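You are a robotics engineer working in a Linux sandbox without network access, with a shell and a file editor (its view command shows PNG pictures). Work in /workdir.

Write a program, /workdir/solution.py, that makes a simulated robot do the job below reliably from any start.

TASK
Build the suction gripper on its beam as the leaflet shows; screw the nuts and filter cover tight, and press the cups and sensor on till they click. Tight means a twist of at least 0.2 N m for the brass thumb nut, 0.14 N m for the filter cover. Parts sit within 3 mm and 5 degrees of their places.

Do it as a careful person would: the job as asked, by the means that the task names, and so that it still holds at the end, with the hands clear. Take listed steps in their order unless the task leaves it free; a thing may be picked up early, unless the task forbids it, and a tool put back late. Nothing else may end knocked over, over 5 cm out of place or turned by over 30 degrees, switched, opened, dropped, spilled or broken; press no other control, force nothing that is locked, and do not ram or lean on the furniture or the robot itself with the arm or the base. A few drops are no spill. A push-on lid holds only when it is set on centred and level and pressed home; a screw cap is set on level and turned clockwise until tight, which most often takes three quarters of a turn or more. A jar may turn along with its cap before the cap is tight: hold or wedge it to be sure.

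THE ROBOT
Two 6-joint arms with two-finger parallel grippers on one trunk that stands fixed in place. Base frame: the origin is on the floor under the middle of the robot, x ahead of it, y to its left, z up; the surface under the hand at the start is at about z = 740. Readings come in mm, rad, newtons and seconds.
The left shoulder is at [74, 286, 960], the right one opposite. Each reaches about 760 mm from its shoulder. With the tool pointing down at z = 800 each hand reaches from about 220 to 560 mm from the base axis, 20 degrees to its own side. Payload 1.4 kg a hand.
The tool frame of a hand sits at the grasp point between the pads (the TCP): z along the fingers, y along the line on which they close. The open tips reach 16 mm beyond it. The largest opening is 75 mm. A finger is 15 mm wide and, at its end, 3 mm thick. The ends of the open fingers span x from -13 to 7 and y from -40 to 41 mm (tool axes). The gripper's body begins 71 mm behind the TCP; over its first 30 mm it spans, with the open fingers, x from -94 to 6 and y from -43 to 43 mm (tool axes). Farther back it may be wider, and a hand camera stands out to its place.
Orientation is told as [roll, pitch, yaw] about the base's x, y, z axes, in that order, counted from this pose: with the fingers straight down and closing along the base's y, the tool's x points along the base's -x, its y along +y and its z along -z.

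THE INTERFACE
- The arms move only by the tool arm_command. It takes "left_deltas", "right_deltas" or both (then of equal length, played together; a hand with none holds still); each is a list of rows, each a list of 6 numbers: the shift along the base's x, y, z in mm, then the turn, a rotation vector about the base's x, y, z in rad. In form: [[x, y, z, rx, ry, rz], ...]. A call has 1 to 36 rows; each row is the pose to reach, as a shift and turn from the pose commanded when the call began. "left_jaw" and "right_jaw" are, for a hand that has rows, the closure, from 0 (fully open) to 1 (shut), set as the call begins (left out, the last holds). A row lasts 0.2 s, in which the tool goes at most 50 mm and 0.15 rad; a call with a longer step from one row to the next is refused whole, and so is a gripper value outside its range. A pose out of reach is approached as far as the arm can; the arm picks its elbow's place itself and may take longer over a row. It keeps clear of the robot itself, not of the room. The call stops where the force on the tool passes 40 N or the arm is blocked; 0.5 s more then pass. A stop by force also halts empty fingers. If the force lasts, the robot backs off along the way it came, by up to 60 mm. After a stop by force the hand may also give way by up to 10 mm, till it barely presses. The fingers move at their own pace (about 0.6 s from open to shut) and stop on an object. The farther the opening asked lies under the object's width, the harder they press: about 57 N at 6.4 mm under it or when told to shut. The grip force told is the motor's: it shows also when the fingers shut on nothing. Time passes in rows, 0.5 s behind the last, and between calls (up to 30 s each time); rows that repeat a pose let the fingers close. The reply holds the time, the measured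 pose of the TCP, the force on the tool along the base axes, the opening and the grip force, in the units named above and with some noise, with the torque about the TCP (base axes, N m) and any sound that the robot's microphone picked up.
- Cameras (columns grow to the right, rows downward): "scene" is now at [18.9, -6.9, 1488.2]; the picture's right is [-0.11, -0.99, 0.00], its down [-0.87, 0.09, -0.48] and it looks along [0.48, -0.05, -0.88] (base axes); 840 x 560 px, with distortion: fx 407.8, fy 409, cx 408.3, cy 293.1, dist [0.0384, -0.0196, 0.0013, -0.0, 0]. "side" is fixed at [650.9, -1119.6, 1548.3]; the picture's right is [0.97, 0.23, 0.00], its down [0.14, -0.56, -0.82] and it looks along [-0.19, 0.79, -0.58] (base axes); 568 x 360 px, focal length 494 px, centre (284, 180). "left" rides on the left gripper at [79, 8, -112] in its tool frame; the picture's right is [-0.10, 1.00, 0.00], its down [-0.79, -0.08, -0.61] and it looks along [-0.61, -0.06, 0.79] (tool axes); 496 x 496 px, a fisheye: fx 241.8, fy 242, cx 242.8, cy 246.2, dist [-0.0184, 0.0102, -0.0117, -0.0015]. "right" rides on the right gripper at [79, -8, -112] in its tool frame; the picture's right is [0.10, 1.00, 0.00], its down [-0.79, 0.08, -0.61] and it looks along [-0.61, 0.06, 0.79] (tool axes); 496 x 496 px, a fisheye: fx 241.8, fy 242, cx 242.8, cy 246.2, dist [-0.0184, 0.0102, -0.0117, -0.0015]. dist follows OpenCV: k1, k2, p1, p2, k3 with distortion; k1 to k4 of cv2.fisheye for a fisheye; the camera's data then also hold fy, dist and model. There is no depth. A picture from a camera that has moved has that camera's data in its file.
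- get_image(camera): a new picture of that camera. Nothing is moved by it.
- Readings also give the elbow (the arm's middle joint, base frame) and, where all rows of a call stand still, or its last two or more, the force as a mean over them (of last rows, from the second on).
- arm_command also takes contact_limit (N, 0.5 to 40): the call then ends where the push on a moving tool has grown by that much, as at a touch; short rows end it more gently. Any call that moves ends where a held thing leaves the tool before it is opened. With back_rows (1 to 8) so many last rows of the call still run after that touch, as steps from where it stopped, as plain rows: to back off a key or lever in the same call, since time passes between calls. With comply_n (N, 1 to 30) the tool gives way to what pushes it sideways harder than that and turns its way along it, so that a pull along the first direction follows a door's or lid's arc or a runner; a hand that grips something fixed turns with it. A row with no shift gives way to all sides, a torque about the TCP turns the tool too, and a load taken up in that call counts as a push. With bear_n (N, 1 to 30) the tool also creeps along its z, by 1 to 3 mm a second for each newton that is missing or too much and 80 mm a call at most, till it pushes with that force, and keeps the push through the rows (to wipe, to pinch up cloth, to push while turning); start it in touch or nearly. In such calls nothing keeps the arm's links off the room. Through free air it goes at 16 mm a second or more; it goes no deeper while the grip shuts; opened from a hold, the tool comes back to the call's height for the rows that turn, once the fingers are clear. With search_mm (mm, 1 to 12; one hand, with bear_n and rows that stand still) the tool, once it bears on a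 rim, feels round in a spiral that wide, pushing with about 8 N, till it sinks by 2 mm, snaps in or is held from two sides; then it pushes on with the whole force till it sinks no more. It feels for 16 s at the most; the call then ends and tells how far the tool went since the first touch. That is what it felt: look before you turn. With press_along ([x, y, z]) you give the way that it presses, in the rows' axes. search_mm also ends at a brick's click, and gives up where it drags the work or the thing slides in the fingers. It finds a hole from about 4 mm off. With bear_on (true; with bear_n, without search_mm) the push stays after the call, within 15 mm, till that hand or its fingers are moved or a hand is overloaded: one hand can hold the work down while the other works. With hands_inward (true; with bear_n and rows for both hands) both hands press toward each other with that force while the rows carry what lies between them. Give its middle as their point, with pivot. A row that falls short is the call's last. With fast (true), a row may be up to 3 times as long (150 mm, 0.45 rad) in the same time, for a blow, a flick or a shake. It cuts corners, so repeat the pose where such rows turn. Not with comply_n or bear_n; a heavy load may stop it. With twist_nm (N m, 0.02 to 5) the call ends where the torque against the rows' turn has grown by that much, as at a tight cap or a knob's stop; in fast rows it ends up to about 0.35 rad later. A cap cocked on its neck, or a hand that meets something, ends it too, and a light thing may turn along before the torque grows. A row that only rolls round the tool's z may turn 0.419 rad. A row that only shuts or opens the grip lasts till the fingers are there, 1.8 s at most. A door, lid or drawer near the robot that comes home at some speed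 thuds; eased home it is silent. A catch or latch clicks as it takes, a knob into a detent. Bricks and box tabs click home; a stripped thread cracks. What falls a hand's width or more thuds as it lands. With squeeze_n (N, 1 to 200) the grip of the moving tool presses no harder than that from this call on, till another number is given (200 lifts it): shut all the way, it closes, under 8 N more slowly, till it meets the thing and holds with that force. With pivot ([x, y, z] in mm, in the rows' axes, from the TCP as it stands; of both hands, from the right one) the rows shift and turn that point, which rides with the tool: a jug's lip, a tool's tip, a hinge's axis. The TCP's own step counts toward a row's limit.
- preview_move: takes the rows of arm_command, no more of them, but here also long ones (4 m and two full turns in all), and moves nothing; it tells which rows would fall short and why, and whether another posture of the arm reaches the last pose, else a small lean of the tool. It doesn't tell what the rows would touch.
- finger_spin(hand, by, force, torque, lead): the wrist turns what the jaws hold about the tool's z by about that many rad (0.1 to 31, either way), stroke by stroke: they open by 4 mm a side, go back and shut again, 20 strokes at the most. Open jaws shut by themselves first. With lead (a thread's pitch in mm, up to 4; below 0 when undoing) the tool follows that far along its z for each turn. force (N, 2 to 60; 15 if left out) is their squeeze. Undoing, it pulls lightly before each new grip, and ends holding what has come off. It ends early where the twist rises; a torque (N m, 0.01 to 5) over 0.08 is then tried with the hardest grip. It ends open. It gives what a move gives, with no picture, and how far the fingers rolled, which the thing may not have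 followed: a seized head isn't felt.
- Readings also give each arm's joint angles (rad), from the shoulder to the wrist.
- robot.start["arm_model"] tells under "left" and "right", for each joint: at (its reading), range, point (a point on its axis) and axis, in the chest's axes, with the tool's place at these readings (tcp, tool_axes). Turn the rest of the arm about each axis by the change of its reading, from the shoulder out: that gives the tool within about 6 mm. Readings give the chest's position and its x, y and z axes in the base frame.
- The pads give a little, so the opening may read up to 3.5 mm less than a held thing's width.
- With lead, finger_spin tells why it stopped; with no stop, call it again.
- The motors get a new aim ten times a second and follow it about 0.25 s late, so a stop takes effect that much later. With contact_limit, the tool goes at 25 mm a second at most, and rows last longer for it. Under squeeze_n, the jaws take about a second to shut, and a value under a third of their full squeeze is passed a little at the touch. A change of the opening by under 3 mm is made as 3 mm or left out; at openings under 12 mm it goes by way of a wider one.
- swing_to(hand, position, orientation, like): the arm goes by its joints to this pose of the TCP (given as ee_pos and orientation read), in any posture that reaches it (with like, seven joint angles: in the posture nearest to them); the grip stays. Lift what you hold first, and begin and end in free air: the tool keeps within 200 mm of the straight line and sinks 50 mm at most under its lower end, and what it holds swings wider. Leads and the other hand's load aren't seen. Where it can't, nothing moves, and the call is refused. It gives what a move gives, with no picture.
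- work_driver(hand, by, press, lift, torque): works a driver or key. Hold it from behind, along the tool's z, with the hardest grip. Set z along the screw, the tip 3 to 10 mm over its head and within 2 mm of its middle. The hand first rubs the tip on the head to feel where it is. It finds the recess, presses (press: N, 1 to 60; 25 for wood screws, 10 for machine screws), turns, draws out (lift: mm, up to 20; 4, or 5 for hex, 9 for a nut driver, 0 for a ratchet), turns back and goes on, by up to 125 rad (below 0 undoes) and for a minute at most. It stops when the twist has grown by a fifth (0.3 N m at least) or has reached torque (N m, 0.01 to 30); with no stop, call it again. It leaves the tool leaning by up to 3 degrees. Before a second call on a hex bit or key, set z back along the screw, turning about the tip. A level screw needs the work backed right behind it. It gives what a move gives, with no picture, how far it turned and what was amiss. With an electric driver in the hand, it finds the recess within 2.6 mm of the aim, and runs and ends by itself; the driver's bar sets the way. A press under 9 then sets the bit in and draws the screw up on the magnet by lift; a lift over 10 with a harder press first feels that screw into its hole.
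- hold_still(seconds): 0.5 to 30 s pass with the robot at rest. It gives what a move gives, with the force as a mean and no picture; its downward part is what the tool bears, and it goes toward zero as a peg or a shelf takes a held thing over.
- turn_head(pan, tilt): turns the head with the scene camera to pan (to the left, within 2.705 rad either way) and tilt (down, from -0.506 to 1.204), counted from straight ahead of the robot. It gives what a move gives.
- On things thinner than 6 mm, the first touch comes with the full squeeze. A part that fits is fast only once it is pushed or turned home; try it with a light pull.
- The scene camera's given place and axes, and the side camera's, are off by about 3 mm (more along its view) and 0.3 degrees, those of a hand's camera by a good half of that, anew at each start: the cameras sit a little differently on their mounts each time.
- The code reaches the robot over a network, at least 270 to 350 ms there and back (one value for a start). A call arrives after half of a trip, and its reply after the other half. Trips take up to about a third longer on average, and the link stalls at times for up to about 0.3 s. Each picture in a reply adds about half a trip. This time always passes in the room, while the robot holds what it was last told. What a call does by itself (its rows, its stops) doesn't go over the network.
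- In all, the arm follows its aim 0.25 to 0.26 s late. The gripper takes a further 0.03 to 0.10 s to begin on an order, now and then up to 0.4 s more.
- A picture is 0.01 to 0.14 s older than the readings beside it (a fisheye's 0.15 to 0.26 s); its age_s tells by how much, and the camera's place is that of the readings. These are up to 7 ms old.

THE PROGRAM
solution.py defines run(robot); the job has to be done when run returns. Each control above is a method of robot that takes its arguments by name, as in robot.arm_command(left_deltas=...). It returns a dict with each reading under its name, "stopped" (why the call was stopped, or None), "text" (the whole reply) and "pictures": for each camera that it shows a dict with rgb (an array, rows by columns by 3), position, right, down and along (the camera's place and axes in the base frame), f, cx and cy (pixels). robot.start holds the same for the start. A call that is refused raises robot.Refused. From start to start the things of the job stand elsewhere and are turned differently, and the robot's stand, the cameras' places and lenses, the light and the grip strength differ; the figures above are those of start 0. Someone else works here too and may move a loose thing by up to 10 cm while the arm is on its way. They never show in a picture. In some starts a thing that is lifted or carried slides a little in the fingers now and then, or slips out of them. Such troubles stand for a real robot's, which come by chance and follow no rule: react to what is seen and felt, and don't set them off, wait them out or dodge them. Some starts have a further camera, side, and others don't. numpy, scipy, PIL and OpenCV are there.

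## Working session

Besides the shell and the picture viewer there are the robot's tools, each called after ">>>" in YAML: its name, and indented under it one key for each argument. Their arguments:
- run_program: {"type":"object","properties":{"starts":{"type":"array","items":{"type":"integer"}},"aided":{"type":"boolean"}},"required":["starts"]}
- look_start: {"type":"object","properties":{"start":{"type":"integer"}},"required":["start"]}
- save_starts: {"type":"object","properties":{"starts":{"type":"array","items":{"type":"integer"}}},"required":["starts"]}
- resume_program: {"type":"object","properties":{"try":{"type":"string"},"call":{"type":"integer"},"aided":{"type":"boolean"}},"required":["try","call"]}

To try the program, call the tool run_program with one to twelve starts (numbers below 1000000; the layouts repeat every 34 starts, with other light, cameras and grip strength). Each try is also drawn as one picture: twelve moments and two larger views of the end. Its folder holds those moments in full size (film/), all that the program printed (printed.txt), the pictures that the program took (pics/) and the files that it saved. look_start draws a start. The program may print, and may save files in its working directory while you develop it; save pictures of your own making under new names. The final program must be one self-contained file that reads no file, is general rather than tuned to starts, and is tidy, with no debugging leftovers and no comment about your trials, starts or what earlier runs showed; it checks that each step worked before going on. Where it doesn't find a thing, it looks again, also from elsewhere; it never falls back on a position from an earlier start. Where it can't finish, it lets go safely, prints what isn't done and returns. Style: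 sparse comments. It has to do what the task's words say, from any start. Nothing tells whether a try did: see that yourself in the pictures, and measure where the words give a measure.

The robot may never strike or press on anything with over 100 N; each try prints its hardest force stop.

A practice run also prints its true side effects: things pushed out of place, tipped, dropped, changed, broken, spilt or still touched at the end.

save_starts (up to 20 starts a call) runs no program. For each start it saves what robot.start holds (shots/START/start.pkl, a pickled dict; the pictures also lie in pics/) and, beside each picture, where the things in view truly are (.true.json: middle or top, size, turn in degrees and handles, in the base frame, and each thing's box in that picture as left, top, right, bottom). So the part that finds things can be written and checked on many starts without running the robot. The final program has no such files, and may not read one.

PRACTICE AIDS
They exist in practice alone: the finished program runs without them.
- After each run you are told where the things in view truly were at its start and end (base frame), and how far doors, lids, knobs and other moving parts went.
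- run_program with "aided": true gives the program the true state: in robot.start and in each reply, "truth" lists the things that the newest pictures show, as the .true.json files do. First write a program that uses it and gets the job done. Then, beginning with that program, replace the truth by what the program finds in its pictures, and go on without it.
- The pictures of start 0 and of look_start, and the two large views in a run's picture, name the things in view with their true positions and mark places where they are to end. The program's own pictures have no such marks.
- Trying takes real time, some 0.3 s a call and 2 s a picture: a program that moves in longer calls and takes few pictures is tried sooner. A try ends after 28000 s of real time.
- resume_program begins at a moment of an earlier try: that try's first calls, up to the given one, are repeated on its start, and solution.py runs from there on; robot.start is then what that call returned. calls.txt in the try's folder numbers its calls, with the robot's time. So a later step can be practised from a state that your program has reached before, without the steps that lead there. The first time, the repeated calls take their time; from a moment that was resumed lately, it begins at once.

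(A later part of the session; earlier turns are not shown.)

```bash
cd /workdir && sed -n '421,$p' src/60_job.py
```

```text
        else:
            k = abs(R[2]).argmax()
            axis = np.cross(R[:, k] * np.sign(R[2, k]), UP)
            R = expm(unit(axis) * np.arcsin(norm(axis))) @ R
        swing = 0.6 * (R - part.T[:3, :3]) @ part.shape.centre
        part = self.world.resting(part.kind, R, (part.centre + swing)[:2])
        part.doubt = 3.0
        self.world.loose.append(part)
        self.rise(arm, 40)
        self.refit(arm, self.look(arm), part)
        part.doubt, part.inspected = 2.5, not part.upright

    def rake(self, move):
        """Pulls a far part nearer with the held cross arm, and sets that down again."""
        arm, part, way = move.hold.arm, move.raked, rz(move.end_heading)[:, 0]

        def over(height, ahead):
            return self.goal(move._replace(seat=astride(part, move.end_heading)), height, (ahead, 0))

        self.approach(arm, over(0, 0)[:3, 3], move.end_heading, move.end_lean)
        for beyond in (4, 7, 1, 5) if part.kind == "nut" else (1, 4, -2, 2):
            self.travel(arm, over(32, beyond))
            for height in (17, 12):
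                self.refit(arm, self.sight(arm), part)
                arm.glide(over(height, beyond), speed=50)
            arm.settle(over(12, beyond), (1.2, 1.5, 2, 0.03), self.hold[:3, 3], 4)
            arm.glide(over(0, beyond), speed=30, free=False)
            arm.settle(over(0, beyond), (2, 2, 1.5, 0.03), self.hold[:3, 3], 1)
            note('rake', beyond, (self.foot - astride(part, move.end_heading).p) @ rz(move.end_heading), arm.force, true_of(part))
            before, landed = part.T, self.foot[2] < astride(part, move.end_heading).p[2] + 2.2
            if landed:
                for ahead in np.linspace(beyond, (move.spot - part.centre[:2]) @ way[:2], 4)[1:]:
                    arm.glide(over(0, ahead), speed=35, free=False)
                part.T = shifted(part.T, (self.foot - part.centre) * [1, 1, 0] + 3 * way)
                note('raked', self.foot, part.centre, true_of(part))
            part.doubt, part.inspected = 4.0, False
            self.rise(arm, 32)
            view = self.sight(arm)
            if landed and not self.world.absent(view, part, self.fit_loose(arm, view, part)):
                break
            part.T = before
        self.refit(arm, view, part)
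        self.recover()

    def goal(self, move, height, offset=(0, 0)):
        """The tool's pose that has the held part over its seat, offset along and across the heading."""
        seat, grip = move.seat, inv(self.hold)
        if seat.kind in ROUND:
            S = pose(rz(move.end_heading - yaw_of(grip)), seat.p)
        else:
            S = min((seat.T @ pose(rz(turn)) for turn in (0, np.pi)), key=lambda S: abs(wrap(yaw_of(S @ grip) - move.end_heading)))
        return shifted(S @ grip, rz(move.end_heading) @ [*offset, height])

    @property
    def foot(self):
        return apply(self.active.tool, self.hold[:3, 3])

    def standing(self, move):
        """The held part's foot from its seat: along the heading, across it and up."""
        return (self.foot - move.seat.p) @ rz(move.end_heading)

    def tap(self, move, offset):
        """Lowers a cup on its pin by the shoulder alone. Returns None if it went on, else what the miss tells."""
        arm, top = move.hold.arm, FEEL["cup"].rise - 0.4
        slant = arm.slant(self.foot)
        for _ in range(4):
            hover = self.goal(move, top + 4, offset + 4 * slant)
            if abs(heading_and_lean(hover)[1] - move.end_lean) > rad(11):
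                raise Moved("the cup has turned in the fingers")
            if tilt_of(self.held.T) > rad(3.5):
                arm.glide(raised(hover, 2), speed=40)
            arm.settle(hover, (0.45, 0.18, 2.0, 0.035), self.hold[:3, 3], 4, slant)
            self.sight(arm, move.seat)
            *over, height = self.standing(move)
            tried = over - slant * (height - top)
            if (abs(tried - offset) < (0.65, 0.27)).all():
                break
        note('hover', offset, tried, self.standing(move), np.degrees(self.held.T[:3, 2] @ rz(move.end_heading))[:2], true_of(self.held))
        heights, axis = [], self.held.T[:3, 2]
        for depth, limit in ((height - top + 5.5, 4.3), (5.0, 5.6)):
            arm.send(arm.dip_commands(self.foot, depth))
            self.sight(arm, move.seat)
            stand, ray = self.standing(move), (self.foot - (arm.tool @ arm.mount)[:3, 3]) @ rz(move.end_heading)
            level = stand[2] - stand[0] * ray[2] / ray[0]      # errors of range cancel in this
            tipped = (self.held.T[:3, 2] - axis) @ rz(move.end_heading)[:, 0]
            note('TAP', offset, tried, stand, level, np.degrees(self.held.T[:3, 2] @ rz(move.end_heading))[:2], true_of(self.held))
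            if level < limit and (tilt_of(self.held.T) > rad(10) or self.held.score < 0.55):
                raise Moved("the cup has slid off its pin")
            if level < limit and norm(stand[:2]) < 3:
                return None
            heights.append(stand[2])
            if level > 6.8 and (stand[2] < top + 1.2 or abs(tipped) > rad(3)):
                break
        side, error = -np.sign(tipped) * (abs(tipped) > rad(3)), top + 3 * abs(tipped) - stand[2]
        if -(4.2 if np.ptp(heights) < 1.2 else 2.5) < error < 2.5 and (level > 6.5 or abs(stand[0]) > 2) and side * error >= 0:
            self.touch(arm, error)
            tried = tried + (self.standing(move) - stand)[:2]
            note('touched', tried)
        self.lift_off(move)
        return tried, side

    def lift_off(self, move):
        arm = move.hold.arm
        for _ in range(3):
            short = FEEL[move.seat.kind].rise + 3 - self.standing(move)[2]
            if short > 1:
                arm.send(arm.dip_commands(self.foot, -short))
        arm.relax()

    def twirl(self, move, offset):
        """Works the held part onto its pin, drawing it across it. Returns None if it went on, else what the miss tells."""
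        arm, kind, feel = move.hold.arm, move.seat.kind, FEEL[move.seat.kind]

        def sunk(height):
            self.sight(arm, move.seat)
            stand, tilt = self.standing(move), tilt_of(self.held.T)
            note('twirl', kind, stand, np.degrees(tilt), arm.force @ rz(move.end_heading), arm.opening, true_of(self.held))
            return stand[2] < height and norm(stand[:2] / (6.0, 3.2)) < 1 and tilt < 0.12

        if abs(heading_and_lean(self.goal(move, 0))[1] - move.end_lean) > rad(14):
            raise Moved(f"the {kind} has turned in the fingers")
        start = offset + [feel.draw / 2 + 0.5, 0]
        arm.glide(self.goal(move, feel.rise + 3.2, start), speed=40)
        for again in (True, False):
            arm.settle(self.goal(move, feel.rise + 1.8, start), (0.6, 0.35, 0.8, 0.02), self.hold[:3, 3], 5)
            if again:
                self.sight(arm)
        over = self.standing(move)
        note('hover', offset, over, np.degrees(self.held.T[:3, 2] @ rz(move.end_heading))[:2], true_of(self.held))
        arm.twirl(self.goal(move, feel.rise, start), self.foot, 2.3, feel.force, feel.angles, feel.draw)
        note('read', self.standing(move))
        if not sunk(feel.rise - feel.drop):
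            tried = (over + self.standing(move))[:2] / 2
            self.rise(arm, max(feel.rise + 4 - self.standing(move)[2], 4))
            return (offset + tried) / 2, 0
        if kind in ("cross arm", "filter", "sensor"):
            self.lower(move)
            if not sunk(LOOSE_HEIGHT[kind] + 1):
                raise Trouble(f"the {kind} does not go down its pin")
        return None

    def lower(self, move):
        """Pushes the held part down its pin, and works it to and fro where it catches."""
        arm, kind = move.hold.arm, move.seat.kind
        if kind == "cross arm":
            arm.push([self.goal(move, 9)], self.foot, 4)
        for sway, forces in ((0, (4, 7)), (3, (4, 7)), (5, (7, 12))):
            if sway:
                height, ways = self.standing(move)[2] + 1, np.array([(1, 0), (-1, 0), (0, 0), (0, 0.6), (0, -0.6), (0, 0)])
                arm.push([self.goal(move, height, sway * way) for way in ways], self.foot, 2)
            for force in forces:
                arm.push([self.goal(move, 0)], self.foot, force)
                note('push', sway, self.standing(move), arm.force @ rz(move.end_heading))
            if self.standing(move)[2] < LOOSE_HEIGHT[kind]:
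                return

    def insert(self, move):
        """Feels the held part onto its pin and lets it go there."""
        arm, seat, kind = move.hold.arm, move.seat, move.seat.kind
        seat.T, snaps, clear = seat.home, arm.snaps, 29 if kind == "cover" else FEEL[kind].rise
        self.approach(arm, seat.p, move.end_heading, move.end_lean)
        self.travel(arm, self.goal(move, clear + 14))
        self.check_base(self.sight(arm, seat), seat)
        if kind in ("cover", "cup"):
            arm.glide(self.goal(move, clear + 4.5, (0.8, 0)), speed=40)
            self.sight(arm, seat)
        if kind == "cover":
            arm.settle(self.goal(move, clear + 3), (0.8, 0.8, 1.5, 0.02), self.hold[:3, 3])
        bias = self.bias.setdefault((arm.name, kind), np.array([1.0 if kind == "sensor" else 0.2, 0]))
        offset = self.bias.get((arm.name, seat), bias)
        search = Search(offset, *CAPTURE.get(kind, ((2.0, 0.8), (2.0, 1.3))))
        for _ in range(14 if kind == "cup" else 10):
            missed = self.tap(move, offset) if kind == "cup" else self.twirl(move, offset)
            if missed is None:
                break
            search.miss(*missed)
            offset = search.aim()
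            self.bias[arm.name, seat] = (bias + offset) / 2 + [0.3 * missed[1], 0]
        else:
            del self.bias[arm.name, seat]
            raise Trouble(f"the {kind} does not find its pin")
        bias += 0.3 * (offset - bias)
        clicked = kind == "sensor" and (arm.snaps > snaps or arm.snap_down(self.foot, rz(move.end_heading)[:, 0]))
        self.release(arm, self.handle.width + 12)
        seat.T, seat.filled = raised(seat.home, {"nut": 6, "cover": 6, "cup": 1.5, "sensor": 1.5 * (not clicked)}.get(kind, 0)), True
        self.rise(arm, 32)
        height = self.measure(arm, seat)
        if height is None or height > LOOSE_HEIGHT[kind] or tilt_of(seat.T) > (0.06 if kind == "cross arm" else 0.2):
            self.examine(seat)
        if clicked or kind in ("cross arm", "filter"):
            seat.T, seat.fast = seat.home, True

    def check_base(self, view, seat):
        """Makes sure that what a nut or the cover is to hold down is still there."""
        for base in self.world.fitted if seat.kind in TIGHT else ():
            if norm(base.p[:2] - seat.p[:2]) < 5:
                fit = view.fit([base], self.world.around(base) + [self.held], [1, 1, 1, 0.01, 0.01, 0.03], (4, 3, 2))
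                note('  base', base.kind, fit.score, int(fit.count), deg(fit.x))
                if fit.score < 0.2 and fit.count > 40:
                    base.fast = False
                    self.examine(base)
                    base.T, base.fast = base.home, True
                    raise Moved(f"the {base.kind} was in doubt")

    def examine(self, seat):
        """Looks at a doubtful part from all sides, and counts it loose or lost unless it sits on its seat."""
        views, others, tried = self.inspect(seat.p), self.world.around(seat), []
        for height in (0, 4, 8, FEEL[seat.kind].rise):
            part = Part(seat.kind, raised(seat.home, height))
            spread = [1.0, 1.0, 2.0, 0.05, 0.05, 1e-4 if seat.kind in ROUND else 0.04]
            locate(views, part, others, spread, (5, 3, 2))
            tried.append((locate(views, part, others, spread, (3, 2)), part))
        score, part = max(tried, key=lambda t: t[0])
        off = gap(seat.home, part.T)
        note('examine', seat.kind, score, deg(off))
        if score > 0.35 and off[2] < LOOSE_HEIGHT[seat.kind] and norm(off[:2]) < 2.5 and tilt_of(part.T) < 0.22 and seat.tries < 7:
            seat.T = part.T
            return
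        seat.filled, seat.tries, seat.T, self.last_seen = False, 0, seat.home, seat.p
        if score > 0.35:
            part.inspected = True
            self.world.loose.append(part)
        else:
            self.look_closer(views)
        raise Trouble(f"the {seat.kind} does not sit on its seat")

    def screw(self, seat):
        handle = HANDLES[seat.kind][0]
        opening, home = handle.width + 13, seat.home[:3, 3]
        arm, lean, first, last = Planner(self.world, self.arms).sweep(seat, opening)
        sweep, middle, feed = first - last, (first + last) / 2, (1.0 if seat.kind == "nut" else 1.6) / (2 * np.pi)
        note('screw', seat.kind, arm.name, np.degrees([lean, first, last]))

        def at(heading):
            return grasp_pose(home + UP * (height + handle.point[2]), heading, lean)

        def turn(to, opening, wait, force=0.0, **options):
            heading = middle + wrap(yaw_of(arm.tool) - middle)
            reply = arm.stroke(at(heading), home, to - heading, opening, wait, force, **options)
            return reply["stopped"], wrap(yaw_of(arm.tool) - middle) + middle - heading

        def measured():
            arm.grip(opening, 3)
            found = self.measure(arm, seat)
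            if found is None:
                self.rise(arm, 35)
                self.examine(seat)
            return np.clip(seat.p[2] - home[2], 0, 9)

        height, budget = np.clip(seat.p[2] - home[2], 0, 9), 12 * 2 * np.pi
        self.approach(arm, home, middle, lean)
        self.travel(arm, raised(at(first), 35), opening)
        height = measured()
        arm.glide(at(first), speed=50)
        arm.settle(at(first), point=GRIP)
        unseen = 0.0
        while budget > 0:
            stopped, angle = turn(last, 0, 5, 3 * (height > 4.5), squeeze_n=20, twist_nm=0.15)
            note('stroke', np.degrees(angle), (apply(arm.tool, GRIP) - home) @ rz(middle), arm.force, arm.twist_about(home), arm.opening, height)
            budget, unseen, height = budget - sweep, unseen - angle, max(height + feed * angle, 0)
            if stopped or unseen > (2.5 if height > 4.5 else 7):
                arm.relax()
                height, unseen = measured(), 0.0
            if stopped and height > 2.5:
                turn(middle, opening, 1)
                turn(first, 0, 5, squeeze_n=20)
            elif stopped:
                turn(min(middle + rad(25), first), opening, 1)
                arm.settle(at(yaw_of(arm.tool)), (0.7, 0.7, 1, 0.03), GRIP)
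                seat.fast = self.tighten(arm, home, 1.5 * TIGHT[seat.kind] + 0.13 + 0.15 * np.sin(abs(lean)))
                arm.relax()
                if seat.fast:
                    break
            turn(first, opening, 3)
        arm.grip(opening, 3)
        self.rise(arm, 32)
        height = self.measure(arm, seat)
        seat.fast = seat.fast and height is not None and height < 2.5
        if not seat.fast:
            self.examine(seat)
            raise Trouble(f"the {seat.kind} is not tight")
        seat.T = seat.home

    @staticmethod
    def tighten(arm, centre, torque):
        """Turns in small steps with the hardest grip. Returns whether the torque was reached."""
        arm.grip(0, 6, squeeze_n=200)
        start, twists = arm.tool, [0]
        for angle in rad(np.arange(4, 49, 4)):
            reply = arm.send(arm.commands_for([turned(start, -angle, centre)])[0] * 4)
            twists.append(arm.twist_about(centre))
            note('  tighten', np.degrees([angle, yaw_of(arm.tool) - yaw_of(start)]), twists[-1], arm.force, arm.opening)
            if reply["stopped"] or np.mean(twists[-2:]) > torque or twists[-1] > torque + 0.1:
                return not reply["stopped"]
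        return False

    def press(self, seat):
        """Presses a part home with the shut fingers."""
        top = seat.shape.hull[:, 2].max()
        arm, heading, lean = Planner(self.world, self.arms).stance(seat.home[:3, 3] + UP * top, seat)
        note('press', seat.kind, arm.name, np.degrees([heading, lean]))
        ahead, seat.tries = (0.5, -1, 2, -2)[seat.tries % 4], seat.tries + 1

        def above(height):
            point = np.r_[seat.home[:2, 3], seat.p[2] + top + height] + rz(heading)[:, 0] * ahead
            return grasp_pose(point, heading, lean, TIP)

        self.approach(arm, seat.p, heading, lean)
        self.travel(arm, above(18))
        arm.grip(0, 4, squeeze_n=10)
        self.look(arm)
        arm.glide(above(3), speed=40)
        arm.settle(above(2), (0.8, 0.6, 1, 0.03), TIP)
        note('above', (apply(arm.tool, TIP) - seat.home[:3, 3]) @ rz(heading), seat.p[2] - seat.home[2, 3])
        arm.send(arm.dip_commands(apply(arm.tool, TIP), 6))
        note('touch', (apply(arm.tool, TIP) - seat.home[:3, 3]) @ rz(heading))
        outward = unit((seat.p - seat.parent.p) * [1, 1, 0]) if seat.kind == "cup" else rz(heading)[:, 0]
        seat.fast = arm.snap_down(apply(arm.tool, TIP), outward)
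        self.rise(arm, 20)
        arm.grip(50, 3)
        seat.T = seat.home
        height = self.measure(arm, seat)
        note('pressed', seat.fast, height, true_of(seat))
        if not seat.fast or height is None:
            seat.fast = False
            self.examine(seat)
            raise Trouble(f"the {seat.kind} did not click")
        seat.T = seat.home

    # ---- the whole

    def step(self, kind):
        """Does the next thing toward fitting all parts of a kind."""
        for part in [part for part in self.world.loose if part.centre[2] > TABLE + BEAM_TOP]:
            move = Planner(self.world, self.arms).clearing(part)
            if move.part is not None:
                return self.carry_out(move)
        for seat in self.world.fitted:
            if not seat.fast and seat.kind in TIGHT:
                return self.screw(seat)
            if not seat.fast and seat.kind in ("cup", "sensor"):
                return self.press(seat)
        self.find_missing(kind)
        parts = [part for part in self.world.loose if part.kind == kind]
        if not parts:
            raise Trouble(f"no {kind} was found")
        move = Planner(self.world, self.arms).next_move(kind)
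        if move.part is None:
            self.lose(parts[0])
        return self.carry_out(move)

    def carry_out(self, move):
        note('=====', describe(move))
        self.pick(move)
        return (self.rake if move.raked else self.insert if move.seat else self.put)(move)

    def recover(self):
        """Lifts the hand clear and sets down what it still holds."""
        arm = self.active
        arm.unsettle(0.08)
        if platform_gap(apply(arm.tool, hand_cloud(arm.name, round(arm.opening)))).min() < 12:
            arm.send([arm.reading_for(shifted(arm.tool, [15, 0, 25]))] * 4)
        arm.relax()
        height = np.clip(900 - arm.tool[2, 3], 2, 30)
        try:
            self.rise(arm, height)
        except Trouble:
            self.last_seen, self.held = arm.tool[:3, 3], None
            arm.grip(min(arm.opening + 12, 75))
            self.rise(arm, height)
        if self.held:
            self.sight(arm)
            move = Planner(self.world, self.arms).unloading(arm, self.held, self.handle)
            if move.part is None:
                raise Trouble(f"no place for the {self.held.kind}")
            note('===== unload', describe(move))
            self.put(move)

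    def build(self):
        self.begin()
        steps, setbacks, shaken = Counter(), Counter(), False
        while shaken or not all(seat.fast for seat in self.world.seats):
            kind = next((seat.kind for seat in self.world.seats if not seat.fast), "sensor")
            steps[kind], self.attempt = steps[kind] + 1, None
            checkpoint(self, shaken)
            if steps[kind] > 50 + 12 * NEEDED[kind] or setbacks[kind] > 12 + 2 * NEEDED[kind]:
                raise Trouble(f"the {kind} takes too many tries")
            try:
                if shaken:
                    self.recover()
                else:
                    self.step(kind)
                shaken = False
            except Exception as trouble:
                note('TROUBLE', repr(trouble), '' if isinstance(trouble, Trouble) else 'CRASH ' + traceback.format_exc())
                setbacks[kind], shaken = setbacks[kind] + 1, True
                if self.attempt and not isinstance(trouble, Moved):
                    self.attempt[0].failures.append(self.attempt[1])

    def withdraw(self):
        """Lets go of anything held, low over the table, and takes the hands away."""
        for _ in range(3):
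            try:
                if self.held:
                    self.recover()
                for arm in list(self.unparked):
                    self.park(arm)
                return
            except Exception:
                continue


def run(robot):
    robot = tap(robot)
    job = Job(robot)
    job = restored(job)
    try:
        job.build()
    except Exception as trouble:
        note('STOP', traceback.format_exc())
        print("Stopped:", trouble)
    job.withdraw()
    left = [seat.kind for seat in job.world.seats if not seat.fast] if job.world else list(NEEDED)
    print("Not done: " + ", ".join(left) if left else "The suction gripper is built.")
```

```bash
cd /workdir && cat src/50_plan.py
```

```text
# ---------------------------------------------------------------- planning

GRIP = (1.0, 0, 8)              # tool axes: the middle of a hold
TIP = (6.0, 0, 15.5)            # where the shut fingers press
PINCH = (2.0, 0, 14.5)          # and a hold with their very ends
LEAN_STEP = rad(5)
LEANS, HEADINGS = np.arange(-7, 14) * LEAN_STEP, rad(np.arange(-180, 180, 7.5))
RELAY = 3.0                     # cost of setting a part down and taking it up again

# A handle closes along one of the part's axes, or on something round where the axis is None.
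Handle = namedtuple("Handle", "point axis width cost lift reach roll", defaults=(0, 0, GRIP, 0))
HANDLES = {
    "cross arm": [Handle((0, y, 22), 0, 22, cost) for y, cost in ((0, 0), (-28, 2), (28, 2), (-56, 6), (56, 6))]
    + [Handle((0, y, 35), None, 11.5, 7) for y in (-NIPPLE_Y, NIPPLE_Y)],
    "nut": [Handle((0, 0, 13), None, 25.5), Handle((0, 0, 13), None, 25.5, 2, 4.5), Handle((0, 0, 7), 2, 13.9, 5)],
    "cup": [Handle((0, 0, 13), None, 22.8), Handle((0, 0, 13), None, 22.8, 2, 5.5), Handle((0, 0, 11.5), 2, 23, 5)],
    "filter": [Handle((0, 0, 16), None, 16), Handle((0, 0, 16), None, 16, 2, 5.5), Handle((0, 0, 11), 2, 22, 4)],
    "cover": [Handle((0, 0, 24), None, 29.6), Handle((0, 0, 17.7), 2, 35.4, 4)],
    "sensor": [Handle((0, 0, 20), 1, 33.8), Handle((0, 0, 20), 0, 18, 0.5), Handle((0, 0, 15), 2, 29.8, 3)],
}
HANDLES["cup"] += [Handle((0, 0, 13), None, 22.8, 6 + abs(a) / 4, lift, PINCH, rad(a))
                   for a in (0, 15, -15, 30, -30, 45, -45) for lift in (2, 6.5)]
Hold = namedtuple("Hold", "arm handle opening point headings costs")
Move = namedtuple("Move", "cost part hold heading lean seat spot end_heading end_lean raked", defaults=(None,) * 9)
NO_MOVE = Move(np.inf)


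def cheapest(moves):
    return min(moves, key=lambda move: move.cost, default=NO_MOVE)


def lowest_index(costs):
    return np.unravel_index(costs.argmin(), costs.shape)


def grasp_pose(point, heading, lean, reach=GRIP, roll=0.0):
    return tool_pose(point, heading, lean, roll) @ pose(None, np.negative(reach))


def heading_and_lean(T):
    along = T[:3, 2] @ rz(yaw_of(T))
    return yaw_of(T), np.arctan2(along[0], -along[2])


@functools.lru_cache(None)
def hand_cloud(hand, opening, closed=None):
    """Points on the fingers, open and closed, on the gripper's body, the camera and the wrist, in tool axes."""
    z = np.arange(16, -72, -3.0)
    back, front, thick = (np.interp(-z, -FINGER[:, 0], FINGER[:, k]) for k in (1, 2, 3))
    faces = [0 * z + opening / 2, thick + opening / 2] + ([0 * z + closed / 2] if closed else [])
    fingers = [np.c_[x, s * y, z] for s in (-1, 1) for x in (back, front) for y in faces]
    tips = corners((-0.5, 2, 4.5), (-opening / 2 - 1, opening / 2 + 1), [16])
    across = np.linspace(-44, 44, 15)
    body = [corners(np.linspace(-94, 13, 16), across, [-69]), corners((-94, 13), across, (-76, -84, -92, -100)),
            corners(np.linspace(-82, 1, 8), (-44, 44), (-84, -100))]
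    camera = apply(nominal_mount(SIDE[hand]), corners((-12, -4, 4, 12), (-12, -4, 4, 12), (-22, -10, 2)))
    wrist = WRIST + 58 * unit(corners(*[(-3, -1, 1, 3)] * 3))
    return np.vstack(fingers + [tips] + body + [camera, wrist]).astype(np.float32)


class Relief:
    """Height map of the table, widened by several margins."""

    MARGINS = (0, 2.5, 5, 7.5, 10)

    def __init__(self, world, without=(), ghosts=()):
        heights, bodies = world.ground(), world.bodies(*without, *world.leaflet) + list(ghosts)
        for body in bodies:
            draw(heights, body)
        self.levels, self.wall = [cv2.dilate(heights, disc(margin)) for margin in self.MARGINS], world.wall
        self.roofs = [body for body in bodies if isinstance(body, Seat) and body.kind == "cross arm"]

    def overhang(self, part):
        """The cost of lifting a part from beside or under the cross arms."""
        X = apply(part.T, part.shape.edges(UP)[0])
        X = X[X[:, 2] < TABLE + BEAM_TOP + 5]
        X[:, 2] = TABLE + BEAM_TOP + 5
        room = min([roof.shape.distance(apply(inv(roof.T), X)).min(initial=99) for roof in self.roofs] + [99])
        return np.inf if room < 1 and part.centre[2] < TABLE + BEAM_TOP else 0.1 * max(8 - room, 0)**2

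    @staticmethod
    def place(poses, cloud):
        poses = poses.astype(np.float32)
        return cloud @ poses[:, :3, :3].transpose(0, 2, 1) + poses[:, None, :3, 3]

    def clearance(self, poses, cloud):
        """Room round the cloud at each pose; room under it counts for more than room beside it."""
        X = self.place(poses, cloud)
        (i, j), z = cells(X), X[..., 2]
        room, near = np.full(z.shape, 12.0), z - self.levels[-1][i, j] < 5
        i, j, z = i[near], j[near], z[near]
        room[near] = np.min([np.hypot(max(margin - CELL / 2, 0), 2.5 * np.maximum(z - heights[i, j], 0))
                             for margin, heights in zip(self.MARGINS, self.levels)], 0)
        return np.minimum(room.min(1), 0.5 * (self.wall - X[..., 1].max(1)))

    def headroom(self, poses, cloud):
        X = self.place(poses, cloud)
        return (X[..., 2] - cv2.dilate(self.levels[-1], disc(10))[cells(X)]).min(1)


def lean_cost(lean):
    return ((lean - rad(18)) / rad(28))**2


def rate(arm, relief, point, headings, gaps, reach=GRIP, fine=False, roll=0.0):
    """How awkward it is to have the hand at a point, for each heading and lean; fine work wants a well bent elbow."""
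    T = np.tile(np.eye(4), (len(headings), len(LEANS), 1, 1))
    leaning = np.array([tool_pose(0, 0, lean, roll)[:3, :3] for lean in LEANS])
    T[..., :3, :3] = np.array([rz(h) for h in headings])[:, None] @ leaning
    T[..., :3, 3] = point - T[..., :3, :3] @ reach
    slack = np.minimum(arm.slack(T), arm.slack(raised(T, 30)) + 0.06)
    room = np.zeros(slack.shape)
    room[slack > 0.12] = relief.clearance(T[slack > 0.12], hand_cloud(arm.name, *map(round, gaps)))
    turn = wrap(headings - bearing(point - shoulder(arm.name)))[:, None]
    costs = lean_cost(LEANS) + (turn / rad(75))**2 + 20 * np.maximum(0.45 - slack, 0)**2 + 0.14 * np.maximum(7.5 - room, 0)**2
    costs = costs + 12 * np.maximum((1.1 if fine else 0.95) - inverse(arm.name, T)[..., 2], 0)**2
    eye = (T @ arm.seat)[..., :3, 3]
    costs = costs + 0.05 * np.maximum(46 - platform_gap(eye), 0)**2 + 4 * behind_platform(eye, point)
    for spot, heading, lean in arm.failures:
        if norm(spot[:2] - point[:2]) < 25:
            costs = costs + 4 * np.exp(-(wrap(headings - heading)[:, None] / rad(35))**2 - ((LEANS - lean) / rad(20))**2)
    return np.where(room > 1.5, costs, np.inf)


def closings(part, handle):
    """Where the fingers take a handle, and the headings at which they close level on it."""
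    point, axis = apply(part.T, handle.point), part.T[:3, 2]
    point[2] = max(point[2], apply(part.T, part.shape.hull)[:, 2].min() + 12.5) + handle.lift
    if handle.axis is None:
        return point, HEADINGS if abs(axis[2]) > 0.97 else bearing(axis) + np.array([0, np.pi])
    across = part.T[:3, handle.axis]
    return point, bearing(across) + np.array([-0.5, 0.5] if abs(across[2]) < 0.25 else []) * np.pi


def tippings(part, heading, roll=0.0):
    """Ways to set down a part held at this heading: lean steps to make, the tip that leaves it at rest, and the cost."""
    ahead, aside, up = part.T[:3, 2] @ rz(heading)
    if roll:
        return [(-steps, 0.0, 0.5 * (steps - abs(roll) / rad(25))**2) for steps in range(4)]
    if part.upright or abs(aside) > 0.3:
        return [(0, 0.0, 0.0)]
    ways = []
    for rest in (0, np.pi / 2, -np.pi / 2, np.pi):
        tip = wrap(np.arctan2(ahead, up) - rest)
        for steps in range(-len(LEANS) + 1, len(LEANS)):
            short = abs(tip - steps * LEAN_STEP)
            if short < rad(19) and abs(steps) <= abs(tip) / LEAN_STEP + 0.5:
                ways.append((steps, tip, (short / rad(14))**2))
    return ways


def astride(part, heading):
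    """A cross arm that lies along the heading with a foot on either side of the part."""
    top = apply(part.T, part.shape.hull)[:, 2].max()
    return Part("cross arm", pose(rz(heading + np.pi / 2), (*part.centre[:2], top + 1 - BAR_FOOT)))


def stepped(costs, steps):
    """Costs over the leans, read so many steps further on."""
    k = np.arange(len(LEANS)) + steps
    return np.where((k >= 0) & (k < len(LEANS)), costs[..., k % len(LEANS)], np.inf)


class Planner:
    """Chooses hands, holds and places for the things as they stand now."""

    def __init__(self, world, arms):
        self.world, self.arms, self.relief, self.placings = world, arms, Relief(world), {}

    def holds(self, part, relief):
        found, best, overhang = [], np.inf, relief.overhang(part)
        for handle, (spare, extra) in itertools.product(HANDLES[part.kind], ((16, 0), (9, 1.5))):
            point, headings = closings(part, handle)
            extra += handle.cost + overhang
            standing = len(headings) > 2
            if len(headings) == 0 or extra == np.inf or (best < extra + 1 if standing else handle.reach == PINCH):
                continue
            trailing = (part.centre - point)[:2] @ [np.cos(headings), np.sin(headings)] < -15
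            for arm in self.arms:
                gaps = handle.width + spare, handle.width - 2
                costs = rate(arm, relief, point, headings, gaps, handle.reach, roll=handle.roll) + extra
                costs[np.ix_(trailing, LEANS > rad(31))] = np.inf
                if np.isfinite(costs.min()):
                    found.append(Hold(arm, handle, handle.width + spare, point, headings, costs))
                    best = min(best, costs.min())
        return found

    def effort(self, part, relief):
        """The cost of the easiest hold on a part."""
        return min([hold.costs.min() for hold in self.holds(part, relief)] + [np.inf])

    def placing(self, seat, arm, handle, turn):
        """Headings and costs for holding a part at its seat, with room to turn it to and fro."""
        key = seat, arm, handle, turn
        if key not in self.placings:
            point, headings = closings(Part(seat.kind, seat.home @ pose(rz(turn))), handle)
            costs = sum(rate(arm, self.relief, point, headings + swing, [handle.width + 12], fine=True) for swing in (-0.22, 0.22))
            self.placings[key] = headings, costs + 3.0 * (LEANS < 0)
        return self.placings[key]

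    def ease(self, seat):
        handles = [handle for handle in HANDLES[seat.kind] if handle.cost < 3]
        return min(self.placing(seat, arm, handle, 0)[1].min() + handle.cost for arm in self.arms for handle in handles)

    def direct(self, part, holds, seat):
        """The best way to carry a part to its seat in one hold."""
        moves = []
        for hold in [hold for hold in holds if part.upright and hold.handle.reach == GRIP]:
            if part.kind in ROUND:
                headings, costs = self.placing(seat, hold.arm, hold.handle, 0)
                total = hold.costs.min(0) + costs.min(0)
                k = total.argmin()
                moves.append(Move(total[k], part, hold, hold.headings[hold.costs[:, k].argmin()], LEANS[k],
                                  seat, None, headings[costs[:, k].argmin()], LEANS[k]))
            for turn in (0, np.pi) if hold.handle.axis is not None and hold.handle.cost < 3 else ():
                headings, costs = self.placing(seat, hold.arm, hold.handle, turn)
                i, k = lowest_index(hold.costs + costs)
                moves.append(Move(hold.costs[i, k] + costs[i, k], part, hold, hold.headings[i], LEANS[k],
                                  seat, None, headings[i], LEANS[k]))
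        return cheapest(moves)

    def ghosts(self, kind, bars=None):
        """What will stand on the beam, or on some of its cross arms, by the last part of a kind."""
        order = list(NEEDED)
        return [seat for seat in self.world.seats if not seat.filled and order.index(seat.kind) <= order.index(kind)
                and (bars is None or any(abs(seat.p[1] - bar.p[1]) < 20 for bar in bars))]

    def spots(self, without):
        """Free places on the table, and a map of the room round each cell."""
        taken = np.zeros(GRID.shape[:2], np.float32)
        for body in self.world.bodies(without) + self.ghosts("sensor"):
            draw(taken, body)
        room = cv2.distanceTransform(((taken == 0) & self.world.top).astype(np.uint8), cv2.DIST_L2, 5) * CELL
        merit = np.where((room > 27) & (REACH.min(0) < 620), np.minimum(room, 50) - 0.04 * abs(REACH - 470).mean(0), -99)
        found = []
        while merit.max() > -99 and len(found) < 22:
            found.append(GRID[lowest_index(-merit)])
            merit[norm(GRID - found[-1], axis=-1) < 50] = -99
        return found, room

    def onward(self, part, relief, seats):
        """What it will cost to bring a part to one of the seats from where it would then rest."""
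        holds, ease = self.holds(part, relief), min([*map(self.ease, seats), 50])
        relays = 2 + 2 * round(tilt_of(part.T) / (np.pi / 2))
        costs = [hold.costs.min() + relays * RELAY + ease for hold in holds] + [np.inf]
        if part.upright:
            return min(costs + [self.direct(part, holds, seat).cost for seat in seats])
        for hold in holds:
            for heading, row in zip(hold.headings, hold.costs) if len(hold.headings) == 2 else ():
                costs += [(row + stepped(lean_cost(LEANS), steps)).min() + cost + RELAY + ease
                          for steps, tip, cost in tippings(part, heading)
                          if (ry(-tip) @ rz(-heading) @ part.T[:3, 2])[2] > 0.9]
        return min(costs)

    def puts(self, part, holds, spots):
        """Ways to set a part down elsewhere: the move, the part at rest there, and a key for its like."""
        relief, headings, tables = Relief(self.world, [part]), HEADINGS[::2], {}
        for hold in holds:
            spins = part.kind in ROUND and len(hold.headings) > 2
            for i in [None] if spins else np.argsort(hold.costs.min(1))[:2]:
                rows = hold.costs.argmin(0) if spins else np.full(len(LEANS), i)
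                pick, heading = hold.costs[rows, np.arange(len(LEANS))], hold.headings[rows[0]]
                local = pose(rz(-heading)) @ shifted(part.T, -hold.point)
                for steps, tip, extra in tippings(part, heading, hold.handle.roll):
                    if not np.isfinite((pick + stepped(0 * LEANS, steps)).min()):
                        continue
                    tipped = pose(ry(-steps * LEAN_STEP)) @ local
                    height = max(round(0.5 - apply(tipped, part.shape.hull)[:, 2].min() / 2) * 2 - 1, 13)
                    rest = ry(-tip) @ local[:3, :3]
                    plain = part.kind in ROUND and rest[2, 2] > 0.9
                    for n, spot in enumerate(spots):
                        key = hold.arm, n, height, hold.opening, hold.handle.reach
                        if key not in tables:
                            tables[key] = rate(hold.arm, relief, np.r_[spot, TABLE + height], headings, [hold.opening], key[-1])
                        total = pick + stepped(tables[key], steps) + extra + RELAY
                        for j in [lowest_index(total)[0]] if plain else np.flatnonzero(np.isfinite(total.min(1))):
                            k, R = total[j].argmin(), rz(headings[j])
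                            move = Move(total[j, k], part, hold, hold.headings[rows[k]], LEANS[k],
                                        None, spot, headings[j], LEANS[k] + steps * LEAN_STEP)
                            xy = spot + R[:2] @ apply(tipped, part.shape.centre)
                            yield move, R @ rest, xy, (n, plain or tuple(np.round(5 * R @ rest)[:, 1:].flat))

    def relocation(self, part, holds, seats, in_the_way=False):
        """The best way to set a part down where it is easier to take to one of the seats."""
        later, (spots, room) = Relief(self.world, [part], self.ghosts(part.kind)), self.spots(None if in_the_way else part)
        outline, ease = part.shape.edges(UP)[0], min([*map(self.ease, seats), 50])
        best, known, staying = NO_MOVE, {}, self.onward(part, later, seats)
        for move, R, xy, key in sorted(self.puts(part, holds, spots), key=lambda put: put[0].cost):
            if move.cost + ease >= best.cost:
                break
            if move.cost + ease + (RELAY + 2) * (R[2, 2] < 0.9) >= best.cost:
                continue
            if key not in known:
                there = self.world.resting(part.kind, R, xy)
                free = room[cells(apply(there.T, outline))].min()
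                known[key] = min(self.onward(there, later, seats), 99) + (max(36 - free, 0) / 14)**2 if free > 10 else np.inf
            if known[key] < min(staying, 99) - 1 or in_the_way:
                best = cheapest([best, move._replace(cost=move.cost + known[key])])
        return best

    def open_seats(self, kind):
        return [seat for seat in self.world.seats if seat.kind == kind and not seat.filled]

    def clearing(self, part):
        """The best way to get a part away from where it is."""
        return self.relocation(part, self.holds(part, Relief(self.world, [part])), self.open_seats(part.kind), True)

    def unloading(self, arm, part, handle):
        """The best way to set down a part that is in the hand."""
        heading, lean = heading_and_lean(arm.tool)
        costs = np.where(abs(LEANS - lean) == abs(LEANS - lean).min(), 0, np.inf)[None]
        hold = Hold(arm, handle, handle.width + 14, apply(arm.tool, handle.reach), np.array([heading]), costs)
        return self.relocation(part, [hold], self.open_seats(part.kind), True)

    def next_move(self, kind):
        parts, seats = [part for part in self.world.loose if part.kind == kind], self.open_seats(kind)
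        holds = [self.holds(part, Relief(self.world, [part])) for part in parts]
        effort = np.array([min([hold.costs.min() for hold in ways] + [200]) for ways in holds])
        direct = [[self.direct(part, ways, seat) for seat in seats] for part, ways in zip(parts, holds)]
        relayed = effort[:, None] + RELAY + np.minimum([self.ease(seat) for seat in seats], 200)
        costs = np.minimum([[move.cost for move in row] for row in direct], relayed + 1.5)
        due = np.array([seat.p[0] > max(other.p[0] for other in seats) - 50 for seat in seats])
        later = [self.effort(part, Relief(self.world, [part], self.ghosts(kind))) for part in parts]
        urge = np.minimum(later, effort + 20) - effort
        pairs = [(i, j) for i, j in zip(*linear_sum_assignment(costs * (1 + 0.2 * due) - np.outer(urge, due)))]
        for i, j in sorted(pairs, key=lambda p: (not due[p[1]], costs[p] - urge[p[0]])):
            move = direct[i][j]
            if move.cost > relayed[i, j] + 0.5:
                move = cheapest([move, self.relocation(parts[i], holds[i], [seats[j]])])
            if np.isfinite(move.cost):
                return self.rescue(move) or move
        neighbours = {other for part in parts for other in self.world.loose
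                      if other is not part and norm(other.centre - part.centre) < other.shape.radius + 50}
        return cheapest(map(self.clearing, [*parts, *neighbours]))

    def rescue(self, move):
        """A move for a part that this cross arm and what goes on it would shut in, or that is out of reach."""
        if move.seat is None or move.part.kind != "cross arm":
            return None
        bars, bare = self.world.bars + [move.seat], Relief(self.world, self.world.loose)
        for part in sorted(self.world.loose, key=lambda part: part.p[0]):
            if part is not move.part and part.centre[0] > self.world.beam.p[0] - 150:
                later = self.effort(part, Relief(self.world, [part], self.ghosts(part.kind, bars)))
                if later > 4 and (later > self.effort(part, Relief(self.world, [part])) + 1.5 or self.effort(part, bare) > 7):
                    best = self.raking(part) if self.effort(part, bare) > 14 and part.kind != "cross arm" else NO_MOVE
                    best = best if best.cost < 60 else self.clearing(part)
                    if best.cost < (60 if best.raked else 40):
                        return best
        return None

    def raking(self, part):
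        """The best way to pull a far part nearer between the feet of a cross arm that is held by its end."""
        relief, moves = Relief(self.world, [part]), []
        arm = min(self.arms, key=lambda arm: norm(part.centre - shoulder(arm.name)))
        holds = [(bar, hold, ((bar.centre - hold.point)[:2] @ [np.cos(hold.headings), np.sin(hold.headings)]).argmax())
                 for bar in self.world.loose if bar.kind == "cross arm" and bar.upright
                 for hold in self.holds(bar, Relief(self.world, [bar]))
                 if hold.arm is arm and hold.handle.axis == 0 and hold.handle.point[1]]
        radial = bearing(part.centre - shoulder(arm.name))
        for heading, length in itertools.product(radial + rad(np.arange(-45, 46, 7.5)), (28, 56)):
            rake, way, costs = astride(part, heading), rz(heading)[:, 0], 0 * LEANS
            cloud = np.vstack([apply(rake.T, rake.shape.edges(UP)[0]), apply(part.T, part.shape.edges(UP)[0]) + 3 * UP])
            for pull in (-5, 15, 30, 45, 60, 75, 90):
                costs = np.maximum(costs, rate(arm, relief, rake.p + 22 * UP - (length + pull) * way, np.array([heading]), [22])[0])
                room = relief.clearance(pose(None, -pull * way)[None], cloud)[0]
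                costs = costs + (0.05 * max(7.5 - room, 0)**2 if room > 1.5 else np.inf)
                if not np.isfinite(costs.min()):
                    break
                if pull >= 30:
                    there = Part(part.kind, shifted(part.T, -pull * way))
                    after = min(self.effort(there, relief), 20) + 0.1 * (norm(there.centre - shoulder(arm.name)) - 650)
                    for bar, hold, i in [entry for entry in holds if abs(entry[1].handle.point[1]) == length]:
                        total = hold.costs[i] - hold.handle.cost + costs + 2 * lean_cost(LEANS) + after
                        k = total.argmin()
                        moves.append(Move(total[k], bar, hold, hold.headings[i], LEANS[k], None, there.centre[:2], heading, LEANS[k], part))
        return cheapest(moves)

    def stance(self, point, seat):
        """The best hand for pressing at a point, with its heading and lean."""
        relief = Relief(self.world, [seat])
        tables = [rate(arm, relief, point, HEADINGS, [0], TIP, True) + 6 * np.maximum(rad(30) - LEANS, 0) for arm in self.arms]
        n, i, k = lowest_index(np.array(tables))
        if not np.isfinite(tables[n][i, k]):
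            raise Trouble(f"no room to press the {seat.kind}")
        return self.arms[n], HEADINGS[i], LEANS[k]

    def sweep(self, seat, opening):
        """The best hand and lean for screwing a part, and the headings between which it turns."""
        relief, point, best = Relief(self.world, [seat]), apply(seat.home, HANDLES[seat.kind][0].point), (np.inf,)
        for arm in self.arms:
            costs = rate(arm, relief, point, HEADINGS, [opening]) + 3.0 * (LEANS < 0)
            for steps in range(3, 17):
                window = np.array([np.roll(costs, -n, 0) for n in range(steps + 1)])
                total = window.max(0) + window.mean(0) + 3 * (16 / steps - 1)
                i, k = lowest_index(total)
                if total[i, k] < best[0]:
                    best = total[i, k], arm, LEANS[k], HEADINGS[i] + steps * rad(7.5), HEADINGS[i]
        if not np.isfinite(best[0]):
            raise Trouble(f"no room to turn the {seat.kind}")
        return best[1:]
```

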